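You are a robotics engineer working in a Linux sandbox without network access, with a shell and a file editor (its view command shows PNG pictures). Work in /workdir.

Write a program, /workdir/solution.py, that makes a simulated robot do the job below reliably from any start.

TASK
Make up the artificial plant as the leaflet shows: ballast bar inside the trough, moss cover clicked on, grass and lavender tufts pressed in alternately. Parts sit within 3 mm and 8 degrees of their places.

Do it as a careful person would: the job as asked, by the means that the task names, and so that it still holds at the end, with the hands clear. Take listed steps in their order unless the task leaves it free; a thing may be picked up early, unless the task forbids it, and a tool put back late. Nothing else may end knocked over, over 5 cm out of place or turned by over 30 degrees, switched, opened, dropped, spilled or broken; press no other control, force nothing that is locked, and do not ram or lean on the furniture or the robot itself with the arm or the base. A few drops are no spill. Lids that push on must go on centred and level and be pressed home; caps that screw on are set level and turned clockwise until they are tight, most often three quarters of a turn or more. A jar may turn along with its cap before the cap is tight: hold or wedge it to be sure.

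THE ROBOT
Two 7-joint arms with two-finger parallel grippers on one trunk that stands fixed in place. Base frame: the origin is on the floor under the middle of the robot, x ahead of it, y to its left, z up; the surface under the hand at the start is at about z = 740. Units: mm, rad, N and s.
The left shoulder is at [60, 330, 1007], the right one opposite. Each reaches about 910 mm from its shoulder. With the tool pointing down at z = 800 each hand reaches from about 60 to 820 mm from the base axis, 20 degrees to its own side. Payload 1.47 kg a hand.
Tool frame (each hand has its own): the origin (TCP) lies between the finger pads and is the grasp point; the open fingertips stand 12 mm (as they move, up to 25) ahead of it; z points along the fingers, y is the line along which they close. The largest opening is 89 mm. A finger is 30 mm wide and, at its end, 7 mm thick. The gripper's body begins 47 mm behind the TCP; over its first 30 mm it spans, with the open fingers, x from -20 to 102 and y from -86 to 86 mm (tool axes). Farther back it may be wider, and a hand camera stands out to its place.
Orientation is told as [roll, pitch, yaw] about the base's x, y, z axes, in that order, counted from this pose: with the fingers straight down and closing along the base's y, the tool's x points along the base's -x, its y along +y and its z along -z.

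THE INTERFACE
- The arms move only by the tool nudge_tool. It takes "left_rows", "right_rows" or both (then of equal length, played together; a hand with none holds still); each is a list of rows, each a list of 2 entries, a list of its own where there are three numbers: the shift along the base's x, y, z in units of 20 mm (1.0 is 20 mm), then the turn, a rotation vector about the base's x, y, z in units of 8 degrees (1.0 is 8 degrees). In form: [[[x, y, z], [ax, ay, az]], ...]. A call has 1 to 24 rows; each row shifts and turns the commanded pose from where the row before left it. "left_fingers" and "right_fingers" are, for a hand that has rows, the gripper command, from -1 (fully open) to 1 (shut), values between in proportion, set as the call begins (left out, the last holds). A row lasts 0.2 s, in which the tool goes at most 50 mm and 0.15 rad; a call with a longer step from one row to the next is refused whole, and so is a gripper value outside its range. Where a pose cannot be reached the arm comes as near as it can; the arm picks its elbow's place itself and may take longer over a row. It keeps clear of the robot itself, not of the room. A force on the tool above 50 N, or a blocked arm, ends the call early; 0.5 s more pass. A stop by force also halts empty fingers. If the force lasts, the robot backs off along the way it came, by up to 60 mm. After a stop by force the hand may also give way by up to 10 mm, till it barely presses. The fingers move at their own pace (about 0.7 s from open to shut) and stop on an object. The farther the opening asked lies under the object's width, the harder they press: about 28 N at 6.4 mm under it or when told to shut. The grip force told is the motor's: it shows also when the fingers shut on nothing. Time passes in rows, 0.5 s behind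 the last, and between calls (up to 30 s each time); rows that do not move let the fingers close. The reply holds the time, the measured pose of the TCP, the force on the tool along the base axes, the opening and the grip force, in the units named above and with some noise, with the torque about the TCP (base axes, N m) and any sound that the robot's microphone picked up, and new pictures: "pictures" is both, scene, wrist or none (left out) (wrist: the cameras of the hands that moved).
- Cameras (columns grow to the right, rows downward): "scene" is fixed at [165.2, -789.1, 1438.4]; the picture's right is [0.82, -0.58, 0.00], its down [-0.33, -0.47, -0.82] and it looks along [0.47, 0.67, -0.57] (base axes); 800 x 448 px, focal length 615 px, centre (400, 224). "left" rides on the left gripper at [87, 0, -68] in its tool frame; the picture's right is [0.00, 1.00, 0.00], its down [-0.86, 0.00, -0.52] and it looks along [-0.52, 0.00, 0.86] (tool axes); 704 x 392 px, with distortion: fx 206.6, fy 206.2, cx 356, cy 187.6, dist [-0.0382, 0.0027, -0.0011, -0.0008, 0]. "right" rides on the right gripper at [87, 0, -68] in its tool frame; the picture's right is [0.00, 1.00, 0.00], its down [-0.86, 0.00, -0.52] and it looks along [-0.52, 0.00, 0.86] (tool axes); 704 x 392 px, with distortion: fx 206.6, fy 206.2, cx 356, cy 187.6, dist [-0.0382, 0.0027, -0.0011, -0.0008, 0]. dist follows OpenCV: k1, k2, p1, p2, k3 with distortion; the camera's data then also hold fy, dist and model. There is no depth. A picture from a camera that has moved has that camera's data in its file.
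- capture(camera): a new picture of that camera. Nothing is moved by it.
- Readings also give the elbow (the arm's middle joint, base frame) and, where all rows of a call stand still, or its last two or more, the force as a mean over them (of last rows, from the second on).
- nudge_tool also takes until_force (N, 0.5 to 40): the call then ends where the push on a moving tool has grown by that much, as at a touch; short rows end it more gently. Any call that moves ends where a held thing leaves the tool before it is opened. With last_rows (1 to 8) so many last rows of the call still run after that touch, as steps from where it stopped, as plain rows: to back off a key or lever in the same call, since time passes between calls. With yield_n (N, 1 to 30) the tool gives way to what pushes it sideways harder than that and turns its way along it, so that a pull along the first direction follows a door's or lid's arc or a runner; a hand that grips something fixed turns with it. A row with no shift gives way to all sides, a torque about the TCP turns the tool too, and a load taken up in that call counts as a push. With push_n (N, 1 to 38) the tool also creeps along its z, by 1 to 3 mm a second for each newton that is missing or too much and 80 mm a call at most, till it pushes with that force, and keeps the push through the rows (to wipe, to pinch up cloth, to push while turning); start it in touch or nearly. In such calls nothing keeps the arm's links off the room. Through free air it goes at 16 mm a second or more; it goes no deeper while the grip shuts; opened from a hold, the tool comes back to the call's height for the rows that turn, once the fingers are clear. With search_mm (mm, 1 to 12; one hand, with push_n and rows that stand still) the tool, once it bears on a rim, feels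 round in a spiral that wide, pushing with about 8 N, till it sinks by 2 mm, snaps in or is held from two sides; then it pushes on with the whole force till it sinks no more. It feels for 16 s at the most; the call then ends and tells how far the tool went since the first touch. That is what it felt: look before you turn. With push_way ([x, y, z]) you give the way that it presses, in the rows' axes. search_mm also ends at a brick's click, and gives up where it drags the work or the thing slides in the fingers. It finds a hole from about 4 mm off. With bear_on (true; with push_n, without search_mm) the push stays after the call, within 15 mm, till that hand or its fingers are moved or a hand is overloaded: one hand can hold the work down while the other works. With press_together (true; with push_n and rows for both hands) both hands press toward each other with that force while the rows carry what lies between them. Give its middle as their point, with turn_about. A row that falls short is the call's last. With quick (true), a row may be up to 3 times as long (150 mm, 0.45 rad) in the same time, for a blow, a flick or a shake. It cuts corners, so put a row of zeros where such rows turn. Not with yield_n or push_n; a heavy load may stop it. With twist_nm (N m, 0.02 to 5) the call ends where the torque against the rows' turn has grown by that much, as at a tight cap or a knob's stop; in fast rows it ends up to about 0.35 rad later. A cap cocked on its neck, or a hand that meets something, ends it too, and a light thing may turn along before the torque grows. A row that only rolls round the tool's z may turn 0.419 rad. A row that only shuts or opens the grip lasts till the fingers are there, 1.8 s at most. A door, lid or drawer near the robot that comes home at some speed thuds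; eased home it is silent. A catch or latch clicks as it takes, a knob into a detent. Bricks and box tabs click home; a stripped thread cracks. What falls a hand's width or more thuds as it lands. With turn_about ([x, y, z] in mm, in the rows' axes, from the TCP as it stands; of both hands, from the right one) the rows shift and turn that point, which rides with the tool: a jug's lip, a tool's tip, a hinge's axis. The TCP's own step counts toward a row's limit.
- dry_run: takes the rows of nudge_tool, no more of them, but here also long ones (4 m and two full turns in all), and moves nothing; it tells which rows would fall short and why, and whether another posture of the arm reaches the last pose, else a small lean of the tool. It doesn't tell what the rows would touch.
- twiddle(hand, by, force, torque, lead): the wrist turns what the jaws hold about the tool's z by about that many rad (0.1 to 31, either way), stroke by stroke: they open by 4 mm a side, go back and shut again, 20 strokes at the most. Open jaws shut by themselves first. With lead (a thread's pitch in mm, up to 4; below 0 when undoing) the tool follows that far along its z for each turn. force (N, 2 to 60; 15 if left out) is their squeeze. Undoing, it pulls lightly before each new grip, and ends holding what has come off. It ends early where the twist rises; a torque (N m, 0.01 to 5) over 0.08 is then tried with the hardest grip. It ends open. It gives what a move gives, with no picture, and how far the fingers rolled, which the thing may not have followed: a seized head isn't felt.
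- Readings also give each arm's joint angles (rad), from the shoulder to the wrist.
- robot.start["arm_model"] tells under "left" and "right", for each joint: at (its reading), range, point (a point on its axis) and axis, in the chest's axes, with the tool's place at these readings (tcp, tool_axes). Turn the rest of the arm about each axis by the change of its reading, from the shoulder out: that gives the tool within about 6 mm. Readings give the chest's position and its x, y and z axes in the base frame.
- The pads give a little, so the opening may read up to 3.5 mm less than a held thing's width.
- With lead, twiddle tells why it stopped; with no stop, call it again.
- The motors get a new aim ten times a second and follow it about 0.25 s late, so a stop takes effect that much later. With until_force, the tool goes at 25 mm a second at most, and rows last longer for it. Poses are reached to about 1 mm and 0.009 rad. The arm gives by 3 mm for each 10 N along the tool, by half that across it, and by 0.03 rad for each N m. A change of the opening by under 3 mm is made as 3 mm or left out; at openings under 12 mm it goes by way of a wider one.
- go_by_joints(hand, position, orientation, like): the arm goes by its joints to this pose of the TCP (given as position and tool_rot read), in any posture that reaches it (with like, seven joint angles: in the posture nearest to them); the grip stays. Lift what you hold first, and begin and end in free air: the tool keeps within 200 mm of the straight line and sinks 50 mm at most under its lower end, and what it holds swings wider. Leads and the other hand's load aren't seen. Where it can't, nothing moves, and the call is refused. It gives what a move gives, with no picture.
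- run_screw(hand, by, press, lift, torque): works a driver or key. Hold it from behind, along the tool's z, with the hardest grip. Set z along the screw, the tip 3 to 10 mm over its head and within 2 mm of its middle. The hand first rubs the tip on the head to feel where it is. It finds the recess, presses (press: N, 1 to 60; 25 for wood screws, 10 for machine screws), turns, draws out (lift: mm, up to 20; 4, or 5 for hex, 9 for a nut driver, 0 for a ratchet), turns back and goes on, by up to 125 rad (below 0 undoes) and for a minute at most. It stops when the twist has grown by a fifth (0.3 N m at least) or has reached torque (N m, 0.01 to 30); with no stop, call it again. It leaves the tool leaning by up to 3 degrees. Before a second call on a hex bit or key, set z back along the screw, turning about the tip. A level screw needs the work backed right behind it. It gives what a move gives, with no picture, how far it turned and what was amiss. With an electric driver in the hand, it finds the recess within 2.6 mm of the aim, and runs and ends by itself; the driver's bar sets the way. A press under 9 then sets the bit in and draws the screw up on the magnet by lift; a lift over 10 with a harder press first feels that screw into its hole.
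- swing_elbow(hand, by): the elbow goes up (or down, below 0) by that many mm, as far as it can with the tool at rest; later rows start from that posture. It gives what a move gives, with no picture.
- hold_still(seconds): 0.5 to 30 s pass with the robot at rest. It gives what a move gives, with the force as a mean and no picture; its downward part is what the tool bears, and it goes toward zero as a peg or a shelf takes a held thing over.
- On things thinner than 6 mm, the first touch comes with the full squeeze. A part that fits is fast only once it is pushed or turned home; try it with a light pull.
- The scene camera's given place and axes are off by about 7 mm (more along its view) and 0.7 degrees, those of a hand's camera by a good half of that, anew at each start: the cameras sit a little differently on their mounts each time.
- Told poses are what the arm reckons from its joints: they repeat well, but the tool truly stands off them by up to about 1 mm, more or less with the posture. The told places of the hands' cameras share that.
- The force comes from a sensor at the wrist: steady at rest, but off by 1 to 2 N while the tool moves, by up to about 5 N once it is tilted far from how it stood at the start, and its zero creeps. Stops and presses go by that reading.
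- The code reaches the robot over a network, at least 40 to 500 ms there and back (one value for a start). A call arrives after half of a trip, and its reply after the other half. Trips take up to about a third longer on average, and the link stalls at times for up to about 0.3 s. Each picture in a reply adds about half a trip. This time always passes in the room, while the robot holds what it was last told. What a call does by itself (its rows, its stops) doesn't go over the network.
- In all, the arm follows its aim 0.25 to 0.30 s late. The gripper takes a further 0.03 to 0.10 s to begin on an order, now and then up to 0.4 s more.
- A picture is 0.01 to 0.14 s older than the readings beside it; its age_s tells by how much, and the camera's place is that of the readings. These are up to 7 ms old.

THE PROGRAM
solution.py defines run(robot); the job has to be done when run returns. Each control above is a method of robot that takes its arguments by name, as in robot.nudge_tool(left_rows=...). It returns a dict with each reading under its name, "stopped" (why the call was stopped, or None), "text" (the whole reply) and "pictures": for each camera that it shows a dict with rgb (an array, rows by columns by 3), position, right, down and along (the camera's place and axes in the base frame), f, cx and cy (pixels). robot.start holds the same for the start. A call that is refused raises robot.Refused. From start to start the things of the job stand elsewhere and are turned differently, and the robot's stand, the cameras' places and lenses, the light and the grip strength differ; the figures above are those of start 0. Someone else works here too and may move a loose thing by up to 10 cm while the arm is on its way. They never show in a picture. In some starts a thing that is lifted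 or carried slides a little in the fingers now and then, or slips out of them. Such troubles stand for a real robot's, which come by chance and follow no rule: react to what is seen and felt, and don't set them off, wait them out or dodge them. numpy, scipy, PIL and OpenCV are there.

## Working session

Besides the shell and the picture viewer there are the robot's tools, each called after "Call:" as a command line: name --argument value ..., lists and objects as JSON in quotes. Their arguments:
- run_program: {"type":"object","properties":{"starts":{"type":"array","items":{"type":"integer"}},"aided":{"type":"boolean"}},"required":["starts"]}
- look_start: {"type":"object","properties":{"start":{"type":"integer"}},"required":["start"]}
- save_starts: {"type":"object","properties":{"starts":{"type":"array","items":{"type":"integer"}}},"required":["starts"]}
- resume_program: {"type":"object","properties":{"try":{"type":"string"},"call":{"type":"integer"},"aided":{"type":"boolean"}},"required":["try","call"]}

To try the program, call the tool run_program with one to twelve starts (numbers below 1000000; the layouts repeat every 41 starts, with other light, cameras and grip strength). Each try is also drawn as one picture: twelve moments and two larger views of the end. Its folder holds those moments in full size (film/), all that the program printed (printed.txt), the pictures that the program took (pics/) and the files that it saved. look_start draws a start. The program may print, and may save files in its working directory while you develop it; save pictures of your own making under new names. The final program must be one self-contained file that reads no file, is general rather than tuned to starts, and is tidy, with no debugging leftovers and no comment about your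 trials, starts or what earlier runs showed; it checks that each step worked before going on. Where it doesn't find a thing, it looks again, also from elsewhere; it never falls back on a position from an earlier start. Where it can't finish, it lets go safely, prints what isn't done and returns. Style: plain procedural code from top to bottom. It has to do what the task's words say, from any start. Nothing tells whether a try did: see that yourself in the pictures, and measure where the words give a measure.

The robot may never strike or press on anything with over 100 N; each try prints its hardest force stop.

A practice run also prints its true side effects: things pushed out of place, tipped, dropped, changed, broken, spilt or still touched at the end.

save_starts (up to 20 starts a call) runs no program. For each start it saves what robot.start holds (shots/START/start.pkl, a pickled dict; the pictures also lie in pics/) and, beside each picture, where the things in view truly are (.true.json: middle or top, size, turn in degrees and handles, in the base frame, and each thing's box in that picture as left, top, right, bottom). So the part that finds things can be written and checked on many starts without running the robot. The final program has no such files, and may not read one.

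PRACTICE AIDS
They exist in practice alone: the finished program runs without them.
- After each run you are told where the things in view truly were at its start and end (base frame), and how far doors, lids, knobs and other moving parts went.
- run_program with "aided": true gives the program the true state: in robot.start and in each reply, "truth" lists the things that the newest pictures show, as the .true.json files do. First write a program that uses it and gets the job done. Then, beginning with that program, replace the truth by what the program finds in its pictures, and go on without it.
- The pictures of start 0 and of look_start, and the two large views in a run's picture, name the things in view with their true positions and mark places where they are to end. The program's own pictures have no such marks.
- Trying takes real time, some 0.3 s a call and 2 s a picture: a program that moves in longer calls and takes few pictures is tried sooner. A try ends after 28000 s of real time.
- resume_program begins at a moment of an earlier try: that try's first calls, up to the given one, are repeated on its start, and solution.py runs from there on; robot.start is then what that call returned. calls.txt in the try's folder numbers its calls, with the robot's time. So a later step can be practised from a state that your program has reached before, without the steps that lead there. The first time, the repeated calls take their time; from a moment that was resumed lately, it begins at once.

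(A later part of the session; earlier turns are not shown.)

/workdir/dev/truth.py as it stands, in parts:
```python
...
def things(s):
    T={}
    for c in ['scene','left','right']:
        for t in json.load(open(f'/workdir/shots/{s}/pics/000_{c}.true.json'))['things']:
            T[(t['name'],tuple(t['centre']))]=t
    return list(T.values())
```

View /workdir/dev/a.png

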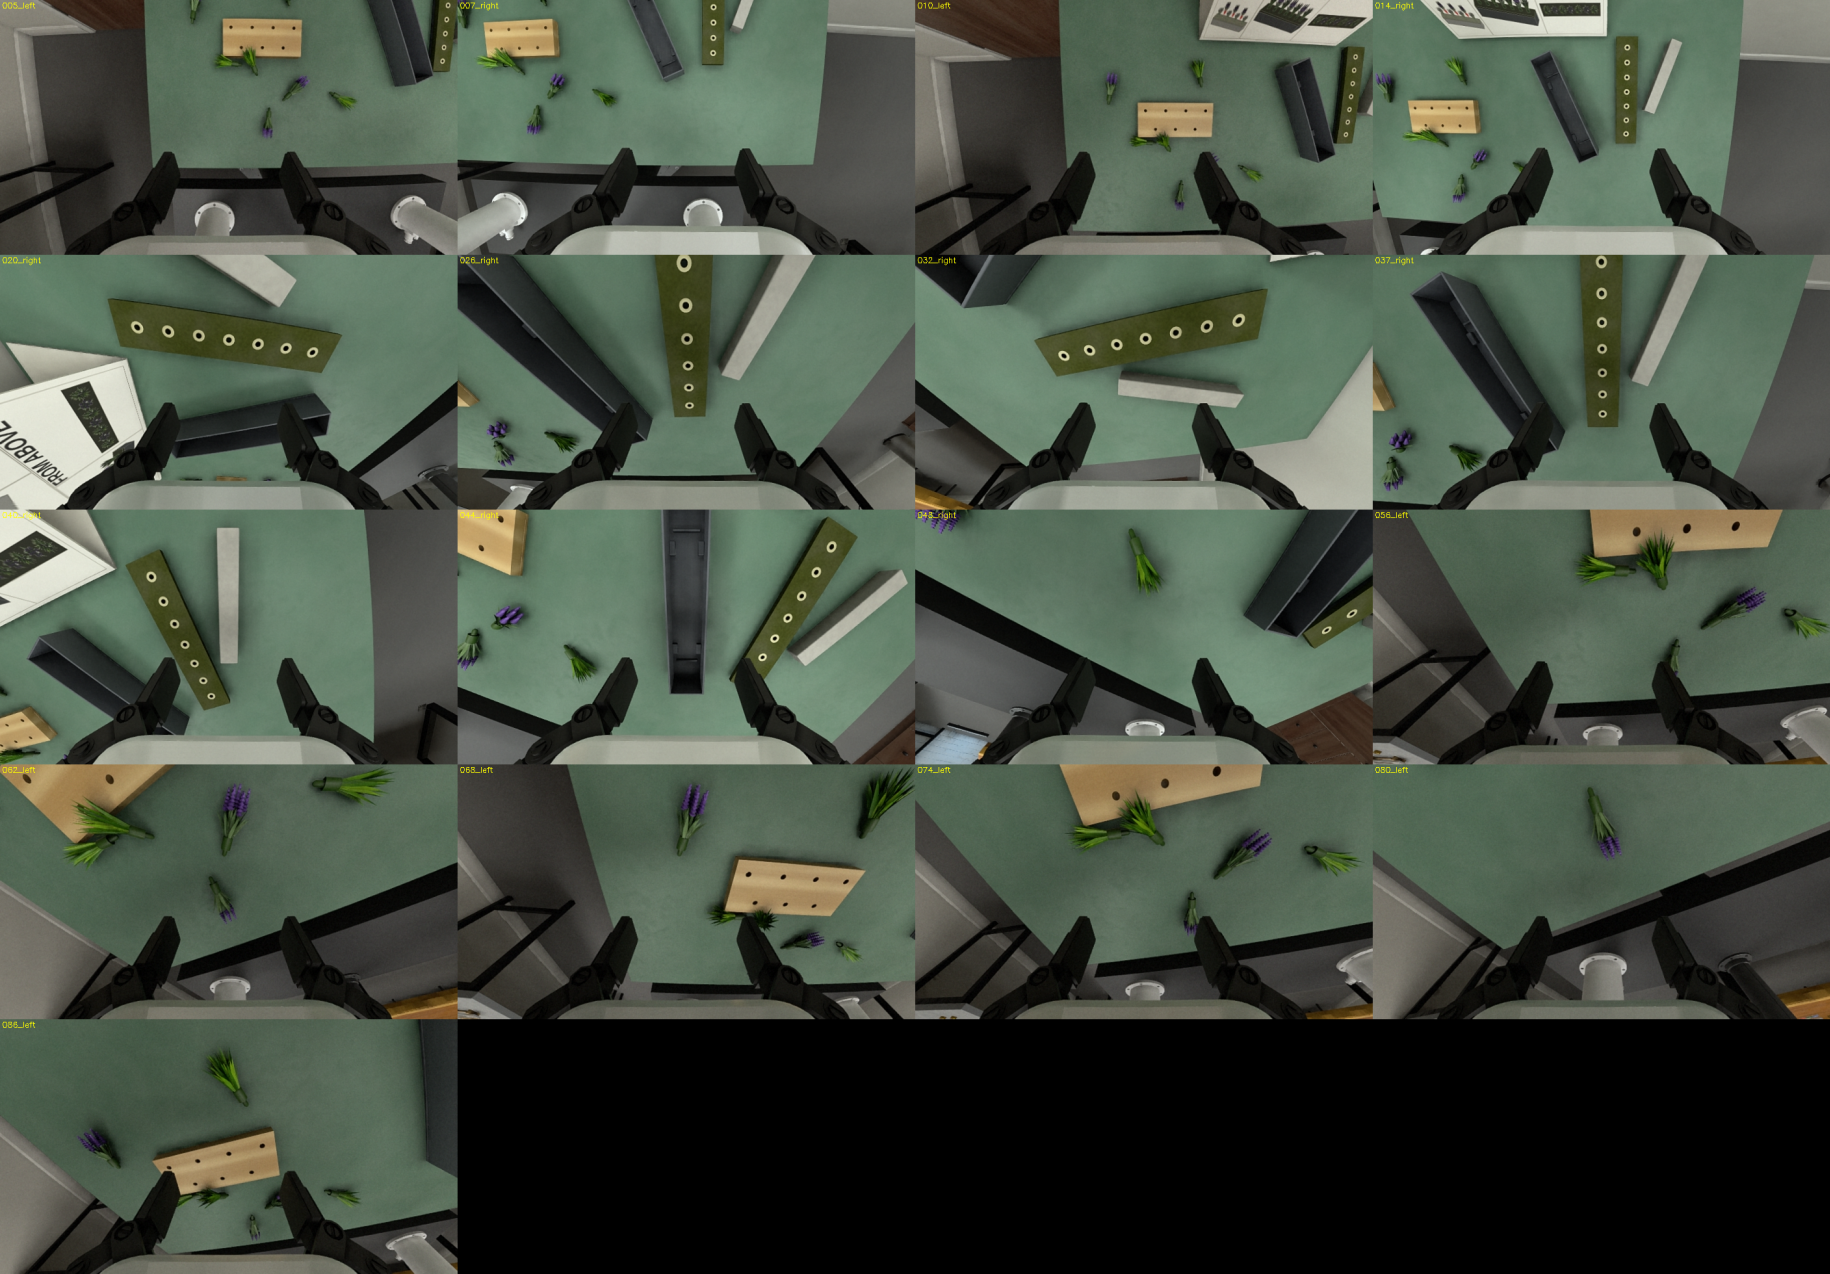

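```bash
cd /workdir && ls -la . src dev runs | head -100 && cat src/a_head.py && cat src/b_arm.py
```

```text
.:
total 44
drwxr-xr-x  8 agent agent  4096 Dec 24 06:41 .
drwxr-xr-x 22 root  root   4096 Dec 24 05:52 ..
drwxr-xr-x  2 agent agent  4096 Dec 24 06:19 dev
drwxr-xr-x  2 agent agent  4096 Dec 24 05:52 pics
drwxr-xr-x 15 agent agent  4096 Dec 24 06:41 runs
drwxr-xr-x 42 agent agent  4096 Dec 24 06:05 shots
-rw-r--r--  1 agent agent 11409 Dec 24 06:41 solution.py
drwxr-xr-x  2 agent agent  4096 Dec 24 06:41 src
drwxr-xr-x  3 agent agent  4096 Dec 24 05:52 start0

dev:
total 12532
drwxr-xr-x 2 agent agent    4096 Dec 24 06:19 .
drwxr-xr-x 8 agent agent    4096 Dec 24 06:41 ..
-rw-r--r-- 1 agent agent 2636729 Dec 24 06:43 a.png
-rw-r--r-- 1 agent agent 3099654 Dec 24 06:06 b.png
-rw-r--r-- 1 agent agent    2020 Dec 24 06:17 base.py
-rw-r--r-- 1 agent agent    1621 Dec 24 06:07 cam.py
-rw-r--r-- 1 agent agent    1667 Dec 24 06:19 kin.py
-rw-r--r-- 1 agent agent 3370496 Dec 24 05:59 m_left.png
-rw-r--r-- 1 agent agent 3688771 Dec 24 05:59 m_scene.png
-rw-r--r-- 1 agent agent     771 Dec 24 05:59 mont.py
-rw-r--r-- 1 agent agent     747 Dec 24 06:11 show.py
-rw-r--r-- 1 agent agent     260 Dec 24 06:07 truth.py

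runs:
total 60
drwxr-xr-x 15 agent agent 4096 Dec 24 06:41 .
drwxr-xr-x  8 agent agent 4096 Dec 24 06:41 ..
drwxr-xr-x  3 agent agent 4096 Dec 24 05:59 002_start1
drwxr-xr-x  4 agent agent 4096 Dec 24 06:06 004_start0
drwxr-xr-x  4 agent agent 4096 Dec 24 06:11 005_start0
drwxr-xr-x  4 agent agent 4096 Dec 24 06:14 006_start0
drwxr-xr-x  4 agent agent 4096 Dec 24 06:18 007_start0
drwxr-xr-x  4 agent agent 4096 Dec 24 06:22 008_start0
drwxr-xr-x  4 agent agent 4096 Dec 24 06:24 009_start0
drwxr-xr-x  4 agent agent 4096 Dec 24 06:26 010_start0
drwxr-xr-x  4 agent agent 4096 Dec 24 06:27 011_start0
drwxr-xr-x  4 agent agent 4096 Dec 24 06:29 012_start0
drwxr-xr-x  4 agent agent 4096 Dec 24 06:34 013_start0
drwxr-xr-x  4 agent agent 4096 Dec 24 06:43 014_start43
drwxr-xr-x  4 agent agent 4096 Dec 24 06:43 014_start47

src:
total 20
drwxr-xr-x 2 agent agent 4096 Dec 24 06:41 .
drwxr-xr-x 8 agent agent 4096 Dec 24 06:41 ..
-rw-r--r-- 1 agent agent 2110 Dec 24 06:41 a_head.py
-rw-r--r-- 1 agent agent 7425 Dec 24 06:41 b_arm.py
"""Makes up the artificial plant: ballast bar into the trough, moss cover clicked on, then
four grass tufts and three lavender tufts pressed into alternate sockets.

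A lying tuft is taken up by its collar with one hand and passed to the other, which holds it
by the head and presses it in from above. Lengths are in mm and angles in rad, in the base frame.
"""
import cv2
import numpy as np
from scipy import ndimage
from scipy.optimize import least_squares
from scipy.spatial.transform import Rotation

HANDS = ("left", "right")
SIDE = {"left": 1.0, "right": -1.0}
OTHER = {"left": "right", "right": "left"}
DEG = np.pi / 180
UP = np.array([0.0, 0.0, 1.0])
DOWN_POSE = np.diag([-1.0, 1.0, -1.0])
ELBOW_UP = np.array([0.0, 0.1, 0.0, 1.9, 0.0, 1.1, 0.0])
TABLE = 740.0
CRUISE = 975.0
OPEN = 88.8

state = {}


# ---------------------------------------------------------------- geometry

def unit(v):
    v = np.asarray(v, float)
    return v / np.linalg.norm(v, axis=-1, keepdims=True)


def turn(vector):
    return cv2.Rodrigues(np.asarray(vector, float))[0]


def turn_of(matrix):
    return Rotation.from_matrix(matrix).as_rotvec()


def level(angle):
    return np.array([np.cos(angle), np.sin(angle), 0.0])


def bearing(v):
    return np.arctan2(v[1], v[0])


def wrap(angle, period=2 * np.pi):
    return (angle + period / 2) % period - period / 2


def at_height(point, z):
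    return np.array([point[0], point[1], z], float)


def frame(z, x):
    """Axes with the given z, and with x as near as possible to the given x."""
    z = unit(z)
    x = unit(x - z * np.dot(x, z))
    return np.column_stack([x, np.cross(z, x), z])


def swing(a, b):
    """Rotation vector of the shortest turn from direction a to direction b."""
    axis = np.cross(a, b)
    size = np.linalg.norm(axis)
    return axis * np.arctan2(size, np.dot(a, b)) / size if size > 1e-9 else np.zeros(3)


def hand_down(heading, pitch=0.0, roll=0.0):
    """Fingers down, camera towards the heading; pitch swings the fingertips towards the camera."""
    return frame(-UP, level(heading)) @ turn([0, pitch, 0]) @ turn([roll, 0, 0])


# ---------------------------------------------------------------- the arms

def shoulder(hand):
    return state["chest"] + state["arms"][hand]["point"][1]


def forward(hand, joints):
    """Tool position, tool axes, and each joint's point and axis at these joint angles."""
    model = state["arms"][hand]
    spin, shift, points, axes = np.eye(3), state["chest"], [], []
    for point, axis, angle in zip(model["point"], model["axis"], joints - model["at"]):
        points.append(spin @ point + shift)
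        axes.append(spin @ axis)
        spin = spin @ turn(axis * angle)
        shift = points[-1] - spin @ point
    return spin @ model["tcp"] + shift, spin @ model["tool_axes"].T, np.array(points), np.array(axes)


def inverse(hand, position, axes, seed=None):
    """Joint angles (the last one not wrapped) for a pose, or None where it is out of reach."""
    limits = state["arms"][hand]["range"][:6]
    joints = ELBOW_UP.copy() if seed is None else np.array(seed, float)
    for count in range(30):
        tcp, now, points, spins = forward(hand, joints)
        error = np.r_[(position - tcp) / 300, turn_of(axes @ now.T)]
        if np.linalg.norm(error) < 0.003 and (seed is not None or count > 5):
            return joints
        jacobian = np.vstack([np.cross(spins, tcp - points).T / 300, spins.T])
        back = jacobian.T @ np.linalg.inv(jacobian @ jacobian.T + 0.001 * np.eye(6))
        step = back @ error
        if seed is None and count < 12:
            step -= 0.5 * joints[2] * (np.eye(7) - back @ jacobian)[:, 2]
        joints += step / max(1.0, np.abs(step).max() / 0.5)
        joints[:6] = np.clip(joints[:6], limits[:, 0], limits[:, 1])
    return None


def stretch(hand, position, axes):
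    """About how far the wrist is from the shoulder at this pose; the arm is straight at 644."""
    reach = position - 247 * axes[:, 2] - shoulder(hand)
    along = reach @ axes[:, 2]
    return np.hypot(along, np.sqrt(reach @ reach - along ** 2) - 76)


def reachable(hand, position, axes, limit=634):
    if not 300 < stretch(hand, position, axes) < limit:
        return False
    joints = inverse(hand, position, axes)
    return joints is not None and abs(wrap(joints[6])) < 2.85


def pose(hand):
    reading = state["reading"]
    tilt = Rotation.from_euler("xyz", reading[hand + "_tool_rot"]).as_matrix()
    return np.array(reading[hand + "_position"], float), tilt @ DOWN_POSE


def gap(hand):
    return state["reading"][hand + "_finger_gap"]


def take_in(reply):
    state["reading"] = reply
    state["heard"] += [line for line in reply["text"].splitlines() if line.startswith("heard")]
    return reply


def play(hand, poses, opening=None, rest=0, **options):
    """Runs the hand through the poses, one a row. Tells whether it got through them all."""
    position, axes = state["aim"][hand]
    rows = []
    for next_position, next_axes in poses:
        rows.append([((next_position - position) / 20).tolist(),
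                     (turn_of(next_axes @ axes.T) / (8 * DEG)).tolist()])
        position, axes = next_position, next_axes
    rows += [[[0, 0, 0], [0, 0, 0]]] * rest
    if opening is not None:
        options[hand + "_fingers"] = float(np.clip(1 - 2 * opening / OPEN, -1, 1))
    for first in range(0, len(rows), 24):
        reply = take_in(state["robot"].nudge_tool(**{hand + "_rows": rows[first:first + 24]}, **options))
        if reply["stopped"]:
            state["aim"][hand] = pose(hand)
            return False
    state["aim"][hand] = position, axes
    return True


def line(start, end, step, whole_turns=0):
    """Evenly spaced poses on the straight way between two poses."""
    (p0, r0), (p1, r1) = start, end
    lean = swing(r0[:, 2], r1[:, 2])
    twist = turn_of((turn(lean) @ r0).T @ r1)[2] + 2 * np.pi * whole_turns
    angle = np.hypot(np.linalg.norm(lean), twist)
    count = int(max(1, np.ceil(np.linalg.norm(p1 - p0) / step), np.ceil(angle / 0.14)))
    return [(p0 + (p1 - p0) * t, turn(lean * t) @ r0 @ turn([0, 0, twist * t]))
            for t in np.arange(1, count + 1) / count]


def move(hand, position, axes=None, step=45, **options):
    """Moves in a straight line, turning the wrist the way round that its last joint allows."""
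    start = state["aim"][hand]
    end = np.array(position, float), start[1] if axes is None else axes
    poses = line(start, end, step)
    if np.linalg.norm(turn_of(end[1] @ start[1].T)) > 0.5:
        joints = np.array(state["reading"][hand + "_joint angles"], float)
        for on_the_way in poses:
            found = inverse(hand, *on_the_way, seed=joints)
            joints = joints if found is None else found
        if abs(joints[6]) > np.pi:
            _, now, _, spins = forward(hand, joints)
            poses = line(start, end, step, -np.sign(joints[6] * (spins[6] @ now[:, 2])))
    return play(hand, poses, **options)


def set_fingers(hand, opening):
    play(hand, [], opening=opening, rest=5)
    return gap(hand)


def arrived(hand):
    """Tells whether the hand is where it was sent; if it is not, later moves start where it is."""
    (position, axes), (aim, aim_axes) = pose(hand), state["aim"][hand]
    if np.linalg.norm(position - aim) < 3.5 and np.linalg.norm(turn_of(axes @ aim_axes.T)) < 0.035:
        return True
    state["aim"][hand] = position, axes
    return False


def by_joints(hand, position, axes):
    """Goes to a pose in free air with the elbow up, whatever posture the arm is in."""
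    joints = inverse(hand, position, axes)
    if joints is None:
        return False
    joints[6] = wrap(joints[6])
    angles = Rotation.from_matrix(axes @ DOWN_POSE).as_euler("xyz")
    try:
        take_in(state["robot"].go_by_joints(hand=hand, position=position.tolist(),
                                            orientation=angles.tolist(), like=joints.tolist()))
    except state["robot"].Refused:
        return False
    state["aim"][hand] = position, axes
    return arrived(hand)


def overhead(hand, position, axes, height):
    """The point over a position at that height, drawn in towards the shoulder as reach demands."""
    point = at_height(position, max(height, position[2]))
    inward = unit(at_height(shoulder(hand) - point, 0))
    while stretch(hand, point, axes) > 636:
        point = point + 3 * inward
    return point


def travel(hand, position, axes, height=CRUISE, step=45, **options):
    """Goes up to the height, across, and down to the pose."""
    here, now = state["aim"][hand]
    if here[2] < height - 1 and not move(hand, overhead(hand, here, now, height), step=step):
        return False
    above = overhead(hand, position, axes, height)
    move(hand, above, axes, step=step, **options)
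    if not arrived(hand) and not by_joints(hand, above, axes):
        return False
    if np.linalg.norm(above - position) > 0.5:
        move(hand, position, axes, step=step)
    return arrived(hand)


def park(hand):
    spot = np.array([400.0, 480 * SIDE[hand], 1010.0])
    if np.linalg.norm(pose(hand)[0] - spot) > 10:
        travel(hand, spot, hand_down(0.0))


def begin(robot):
    start = robot.start
    state.update(robot=robot, reading=start, heard=[], chest=np.array(start["chest position"], float))
    state["arms"] = {hand: {key: np.array(value, float) for key, value in start["arm_model"][hand].items()}
                     for hand in HANDS}
    state["aim"] = {hand: pose(hand) for hand in HANDS}
```

```bash
cd /workdir && cat dev/cam.py dev/mont.py dev/show.py dev/truth.py && diff <(cat src/a_head.py src/b_arm.py) solution.py
```

```text
import numpy as np, cv2, json
def load(path):
    c=json.load(open(path+'.json'))
    for k in ('position','right','down','along','dist'):
        if k in c: c[k]=np.array(c[k],float)
    c['rgb']=cv2.imread(path+'.png')[:,:,::-1].copy(); return c
def axes(c): return np.array([c['right'],c['down'],c['along']]).T
def project(c,P):
    q=(np.asarray(P,float)-c['position'])@axes(c)
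    z=np.maximum(q[...,2],1e-3); x=q[...,0]/z; y=q[...,1]/z
    if 'dist' in c:
        k1,k2,p1,p2,k3=c['dist']; r=np.minimum(x*x+y*y,6); f=1+r*(k1+r*(k2+r*k3))
        x,y=x*f+2*p1*x*y+p2*(r+2*x*x), y*f+p1*(r+2*y*y)+2*p2*x*y
    return np.stack([c['cx']+c['f']*x,c['cy']+c.get('fy',c['f'])*y],-1)
def ray(c,uv):
    K=np.array([[c['f'],0,c['cx']],[0,c.get('fy',c['f']),c['cy']],[0,0,1]])
    u=cv2.undistortPoints(np.asarray(uv,float).reshape(-1,1,2),K,c.get('dist',np.zeros(5))).reshape(-1,2)
    d=np.c_[u,np.ones(len(u))]@axes(c).T
    return d/np.linalg.norm(d,axis=1)[:,None]
def onplane(c,uv,z):
    d=ray(c,uv); return c['position']+d*((z-c['position'][2])/d[:,2])[:,None]
def ortho(c,o,ex,ey,w,h,res,grid=10):
    a=(np.arange(int(w/res))*res-w/2); b=(np.arange(int(h/res))*res-h/2)
    P=np.array(o,float)+a[None,:,None]*np.array(ex)+b[:,None,None]*np.array(ey)
    uv=project(c,P).astype(np.float32)
    im=cv2.remap(c['rgb'],uv[...,0],uv[...,1],cv2.INTER_CUBIC)
    if grid:
        for x in np.arange(-(w//2//grid)*grid,w/2,grid):
            for y in np.arange(-(h//2//grid)*grid,h/2,grid):
                cv2.circle(im,(int(round((x+w/2)/res)),int(round((y+h/2)/res))),2 if x==0 or y==0 else 1,(255,0,0),-1)
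    return im
import pickle,sys,numpy as np,cv2
def mont(ims,cols,path,scale=1):
    h=max(i.shape[0] for i in ims);w=max(i.shape[1] for i in ims)
    rows=(len(ims)+cols-1)//cols
    M=np.zeros((rows*h,cols*w,3),np.uint8)
    for k,i in enumerate(ims):
        M[k//cols*h:k//cols*h+i.shape[0],k%cols*w:k%cols*w+i.shape[1]]=i
    if scale!=1: M=cv2.resize(M,None,fx=scale,fy=scale,interpolation=cv2.INTER_AREA if scale<1 else cv2.INTER_CUBIC)
    cv2.imwrite(path,M[:,:,::-1])
if __name__=='__main__':
    ims=[pickle.load(open(f'shots/{s}/start.pkl','rb'))['pictures']['scene']['rgb'] for s in range(20)]
    mont(ims,4,'dev/m_scene.png',0.6)
    ims=[pickle.load(open(f'shots/{s}/start.pkl','rb'))['pictures']['left']['rgb'] for s in range(20)]
    mont(ims,4,'dev/m_left.png',0.7)
import sys,glob,cv2,os
sys.path.insert(0,'/workdir/dev')
from mont import mont
# show.py run cols scale crop names...
run=sys.argv[1]; run=sorted(glob.glob('/workdir/runs/*'))[-1] if run=='last' else glob.glob(f'/workdir/runs/{run}_*')[0]
cols=int(sys.argv[2]); sc=float(sys.argv[3]); crop=sys.argv[4]
names=sys.argv[5:]
fs=[f for n in names for f in sorted(glob.glob(f'{run}/pics/{n}*.png'))] if names else [f for f in sorted(glob.glob(f'{run}/pics/*.png')) if '/000_' not in f]
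ims=[]
for f in fs:
    im=cv2.imread(f)[:,:,::-1].copy()
    if crop!='-':
        l,t,r,b=map(int,crop.split(',')); im=im[t:b,l:r].copy()
    cv2.putText(im,os.path.basename(f)[:-4],(3,12),0,0.4,(255,255,0),1); ims.append(im)
mont(ims,cols,'/workdir/dev/a.png',sc)
import json,pickle,numpy as np
def things(s):
    T={}
    for c in ['scene','left','right']:
        for t in json.load(open(f'/workdir/shots/{s}/pics/000_{c}.true.json'))['things']:
            T[(t['name'],tuple(t['centre']))]=t
    return list(T.values())
257a258,296
> import pickle
> def run(robot):
>     begin(robot); log=[]
>     T={}
>     def seen(r):
>         for t in r.get('truth',[]): T[(t['name'],tuple(t['centre']))]=t
>     seen(robot.start)
>     def shot(h,tag):
>         play(h,[],rest=1)
>         r=robot.capture(camera=h); seen(r); c=dict(r['pictures'][h]); c['tag']=tag; c['hand']=h; c['pose']=pose(h)
>         c['rgb']=cv2.imencode('.png',c['rgb'])[1]; log.append(c)
>     for h in ('left','right'):
>         ok=by_joints(h,np.array([360,280*SIDE[h],1030.]),hand_down(0,25*DEG))
>         if not ok: print('fail',h)
>     for h in HANDS: shot(h,'survey')
>     for h in HANDS:
>         move(h,[580,280*SIDE[h],1030]); shot(h,'survey')
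>     park('left')
>     get=lambda n:[t for t in T.values() if n in t['name']]
>     h='right'
>     for name in ('moss','ballast','trough'):
>         t=get(name)[0]; c=np.array(t['centre']); out=bearing(c-shoulder(h))
>         if name=='moss':
>             for a,z in ((-80,860),(0,860),(80,860)):
>                 R=hand_down(out+a*DEG); p=at_height(c-40*R[:,0],z)
>                 p=overhead(h,p,R,z)
>                 print(travel(h,p,R,height=880),end=' '); shot(h,'cal')
>         y=out+wrap(t['yaw']*DEG-out,np.pi)
>         R=hand_down(y,15*DEG); p=overhead(h,at_height(c-50*level(y),880),R,880)
>         print(travel(h,p,R,height=880),end=' '); shot(h,name)
>     for h in ('right','left'):
>         for t in [t for t in T.values() if t['name'].endswith('tuft')]:
>             c=np.array(t['centre'])
>             if (c[1]>-20)!=(h=='left'): continue
>             out=bearing(c-shoulder(h)); R=hand_down(out); p=overhead(h,at_height(c-70*level(out),870),R,870)
>             print(travel(h,p,R,height=880),end=' '); shot(h,'tuft'); log[-1]['target']=t
>         park(h)
>     print(state['reading']['left_joint angles'],state['reading']['right_joint angles'])
>     pickle.dump(dict(log=log,truth=list(T.values())),open('data.pkl','wb'))
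```

```bash
cd /workdir && python3 - <<'E'
import sys; sys.path.insert(0,'dev')
from truth import *
for s in [0,1,2]:
    for t in things(s): print(s,{k:v for k,v in t.items() if k!='box'})
E
cat shots/0/pics/000_scene.true.json | head -60
```

```text
0 {'name': 'plant trough', 'centre': [589.0, -123.0, 765.0], 'size': [292.0, 58.0, 50.0], 'yaw': 0.0, 'tilt': 0, 'foot_top_z': [740.0, 790.0]}
0 {'name': 'ballast bar', 'centre': [714.0, -403.0, 754.0], 'size': [200.0, 30.0, 28.0], 'yaw': -108.0, 'tilt': 0, 'foot_top_z': [740.0, 768.0]}
0 {'name': 'moss cover', 'centre': [574.0, -228.0, 748.0], 'size': [292.0, 58.0, 17.0], 'yaw': -1.0, 'tilt': 0, 'foot_top_z': [740.0, 757.0]}
0 {'name': 'grass tuft', 'centre': [444.0, 322.0, 753.0], 'size': [33.0, 33.0, 90.0], 'yaw': -173.0, 'tilt': 79, 'foot_top_z': [722.0, 784.0]}
0 {'name': 'lavender tuft', 'centre': [557.0, -2.0, 753.0], 'size': [33.0, 33.0, 90.0], 'yaw': 3.0, 'tilt': 79, 'foot_top_z': [722.0, 784.0]}
0 {'name': 'grass tuft', 'centre': [441.0, 6.0, 753.0], 'size': [33.0, 33.0, 90.0], 'yaw': -74.0, 'tilt': 79, 'foot_top_z': [724.0, 782.0]}
0 {'name': 'lavender tuft', 'centre': [672.0, 123.0, 753.0], 'size': [33.0, 33.0, 90.0], 'yaw': 113.0, 'tilt': 79, 'foot_top_z': [728.0, 778.0]}
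0 {'name': 'grass tuft', 'centre': [704.0, 20.0, 753.0], 'size': [33.0, 33.0, 90.0], 'yaw': -71.0, 'tilt': 79, 'foot_top_z': [727.0, 779.0]}
0 {'name': 'lavender tuft', 'centre': [705.0, 271.0, 753.0], 'size': [33.0, 33.0, 90.0], 'yaw': -50.0, 'tilt': 79, 'foot_top_z': [726.0, 780.0]}
0 {'name': 'grass tuft', 'centre': [385.0, 171.0, 753.0], 'size': [33.0, 33.0, 90.0], 'yaw': 137.0, 'tilt': 80, 'foot_top_z': [725.0, 781.0]}
0 {'name': 'tuft rack', 'centre': [550.0, 245.0, 748.0], 'size': [210.0, 96.0, 17.0], 'yaw': -90.0, 'tilt': 0, 'foot_top_z': [740.0, 757.0]}
1 {'name': 'plant trough', 'centre': [534.0, -152.0, 765.0], 'size': [292.0, 58.0, 50.0], 'yaw': -8.0, 'tilt': 0, 'foot_top_z': [740.0, 790.0]}
1 {'name': 'ballast bar', 'centre': [638.0, -423.0, 754.0], 'size': [200.0, 30.0, 28.0], 'yaw': 162.0, 'tilt': 0, 'foot_top_z': [740.0, 768.0]}
1 {'name': 'moss cover', 'centre': [573.0, -263.0, 748.0], 'size': [292.0, 58.0, 17.0], 'yaw': 174.0, 'tilt': 0, 'foot_top_z': [740.0, 757.0]}
1 {'name': 'grass tuft', 'centre': [477.0, 309.0, 753.0], 'size': [33.0, 33.0, 90.0], 'yaw': -13.0, 'tilt': 79, 'foot_top_z': [722.0, 784.0]}
1 {'name': 'lavender tuft', 'centre': [565.0, -14.0, 753.0], 'size': [33.0, 33.0, 90.0], 'yaw': -89.0, 'tilt': 80, 'foot_top_z': [725.0, 781.0]}
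1 {'name': 'grass tuft', 'centre': [670.0, 50.0, 753.0], 'size': [33.0, 33.0, 90.0], 'yaw': -88.0, 'tilt': 79, 'foot_top_z': [722.0, 784.0]}
1 {'name': 'lavender tuft', 'centre': [690.0, 292.0, 753.0], 'size': [33.0, 33.0, 90.0], 'yaw': 117.0, 'tilt': 79, 'foot_top_z': [728.0, 779.0]}
1 {'name': 'grass tuft', 'centre': [460.0, -10.0, 753.0], 'size': [33.0, 33.0, 90.0], 'yaw': 19.0, 'tilt': 79, 'foot_top_z': [728.0, 778.0]}
1 {'name': 'lavender tuft', 'centre': [306.0, 22.0, 753.0], 'size': [33.0, 33.0, 90.0], 'yaw': -105.0, 'tilt': 80, 'foot_top_z': [725.0, 781.0]}
1 {'name': 'grass tuft', 'centre': [673.0, 146.0, 753.0], 'size': [33.0, 33.0, 90.0], 'yaw': -151.0, 'tilt': 79, 'foot_top_z': [728.0, 779.0]}
1 {'name': 'tuft rack', 'centre': [550.0, 245.0, 748.0], 'size': [210.0, 96.0, 17.0], 'yaw': -90.0, 'tilt': 0, 'foot_top_z': [740.0, 757.0]}
1 {'name': 'leaflet', 'centre': [858.0, 2.0, 873.0], 'size': [420.0, 193.0, 265.0], 'yaw': -91.0, 'tilt': 0, 'foot_top_z': [740.0, 1005.0]}
2 {'name': 'plant trough', 'centre': [605.0, -49.0, 765.0], 'size': [292.0, 58.0, 50.0], 'yaw': 172.0, 'tilt': 0, 'foot_top_z': [740.0, 790.0]}
2 {'name': 'ballast bar', 'centre': [676.0, -420.0, 754.0], 'size': [200.0, 30.0, 28.0], 'yaw': 147.0, 'tilt': 0, 'foot_top_z': [740.0, 768.0]}
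2 {'name': 'moss cover', 'centre': [533.0, -193.0, 748.0], 'size': [292.0, 58.0, 17.0], 'yaw': 162.0, 'tilt': 0, 'foot_top_z': [740.0, 757.0]}
2 {'name': 'grass tuft', 'centre': [683.0, 116.0, 753.0], 'size': [33.0, 33.0, 90.0], 'yaw': 9.0, 'tilt': 80, 'foot_top_z': [722.0, 784.0]}
2 {'name': 'lavender tuft', 'centre': [341.0, 88.0, 753.0], 'size': [33.0, 33.0, 90.0], 'yaw': -165.0, 'tilt': 80, 'foot_top_z': [725.0, 781.0]}
2 {'name': 'grass tuft', 'centre': [581.0, 314.0, 760.0], 'size': [33.0, 33.0, 90.0], 'yaw': -149.0, 'tilt': 100, 'foot_top_z': [730.0, 791.0]}
2 {'name': 'lavender tuft', 'centre': [424.0, 272.0, 753.0], 'size': [33.0, 33.0, 90.0], 'yaw': -72.0, 'tilt': 79, 'foot_top_z': [722.0, 784.0]}
2 {'name': 'grass tuft', 'centre': [508.0, 376.0, 753.0], 'size': [33.0, 33.0, 90.0], 'yaw': 77.0, 'tilt': 80, 'foot_top_z': [725.0, 781.0]}
2 {'name': 'lavender tuft', 'centre': [710.0, 222.0, 753.0], 'size': [33.0, 33.0, 90.0], 'yaw': -172.0, 'tilt': 80, 'foot_top_z': [725.0, 781.0]}
2 {'name': 'grass tuft', 'centre': [668.0, 43.0, 753.0], 'size': [33.0, 33.0, 90.0], 'yaw': 53.0, 'tilt': 80, 'foot_top_z': [725.0, 781.0]}
2 {'name': 'tuft rack', 'centre': [550.0, 195.0, 748.0], 'size': [210.0, 96.0, 17.0], 'yaw': -90.0, 'tilt': 0, 'foot_top_z': [740.0, 757.0]}
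{"time_s": 0.0, "things": [{"name": "plant trough", "centre": [589.0, -123.0, 765.0], "size": [292.0, 58.0, 50.0], "yaw": 0.0, "tilt": 0, "foot_top_z": [740.0, 790.0], "box": [292, 238, 458, 346]}, {"name": "ballast bar", "centre": [714.0, -403.0, 754.0], "size": [200.0, 30.0, 28.0], "yaw": -108.0, "tilt": 0, "foot_top_z": [740.0, 768.0], "box": [516, 309, 605, 424]}, {"name": "moss cover", "centre": [574.0, -228.0, 748.0], "size": [292.0, 58.0, 17.0], "yaw": -1.0, "tilt": 0, "foot_top_z": [740.0, 757.0], "box": [317, 286, 493, 390]}, {"name": "grass tuft", "centre": [444.0, 322.0, 753.0], "size": [33.0, 33.0, 90.0], "yaw": -173.0, "tilt": 79, "foot_top_z": [722.0, 784.0], "box": [186, 191, 210, 220]}, {"name": "lavender tuft", "centre": [557.0, -2.0, 753.0], "size": [33.0, 33.0, 90.0], "yaw": 3.0, "tilt": 79, "foot_top_z": [722.0, 784.0], "box": [310, 256, 347, 277]}, {"name": "grass tuft", "centre": [441.0, 6.0, 753.0], "size": [33.0, 33.0, 90.0], "yaw": -74.0, "tilt": 79, "foot_top_z": [724.0, 782.0], "box": [244, 277, 287, 305]}, {"name": "lavender tuft", "centre": [672.0, 123.0, 753.0], "size": [33.0, 33.0, 90.0], "yaw": 113.0, "tilt": 79, "foot_top_z": [728.0, 778.0], "box": [332, 195, 362, 227]}, {"name": "grass tuft", "centre": [704.0, 20.0, 753.0], "size": [33.0, 33.0, 90.0], "yaw": -71.0, "tilt": 79, "foot_top_z": [727.0, 779.0], "box": [370, 222, 402, 246]}, {"name": "lavender tuft", "centre": [705.0, 271.0, 753.0], "size": [33.0, 33.0, 90.0], "yaw": -50.0, "tilt": 79, "foot_top_z": [726.0, 780.0], "box": [318, 170, 331, 185]}, {"name": "grass tuft", "centre": [385.0, 171.0, 753.0], "size": [33.0, 33.0, 90.0], "yaw": 137.0, "tilt": 80, "foot_top_z": [725.0, 781.0], "box": [189, 234, 213, 271]}, {"name": "tuft rack", "centre": [550.0, 245.0, 748.0], "size": [210.0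, 96.0, 17.0], "yaw": -90.0, "tilt": 0, "foot_top_z": [740.0, 757.0], "box": [222, 179, 295, 243]}]}
```

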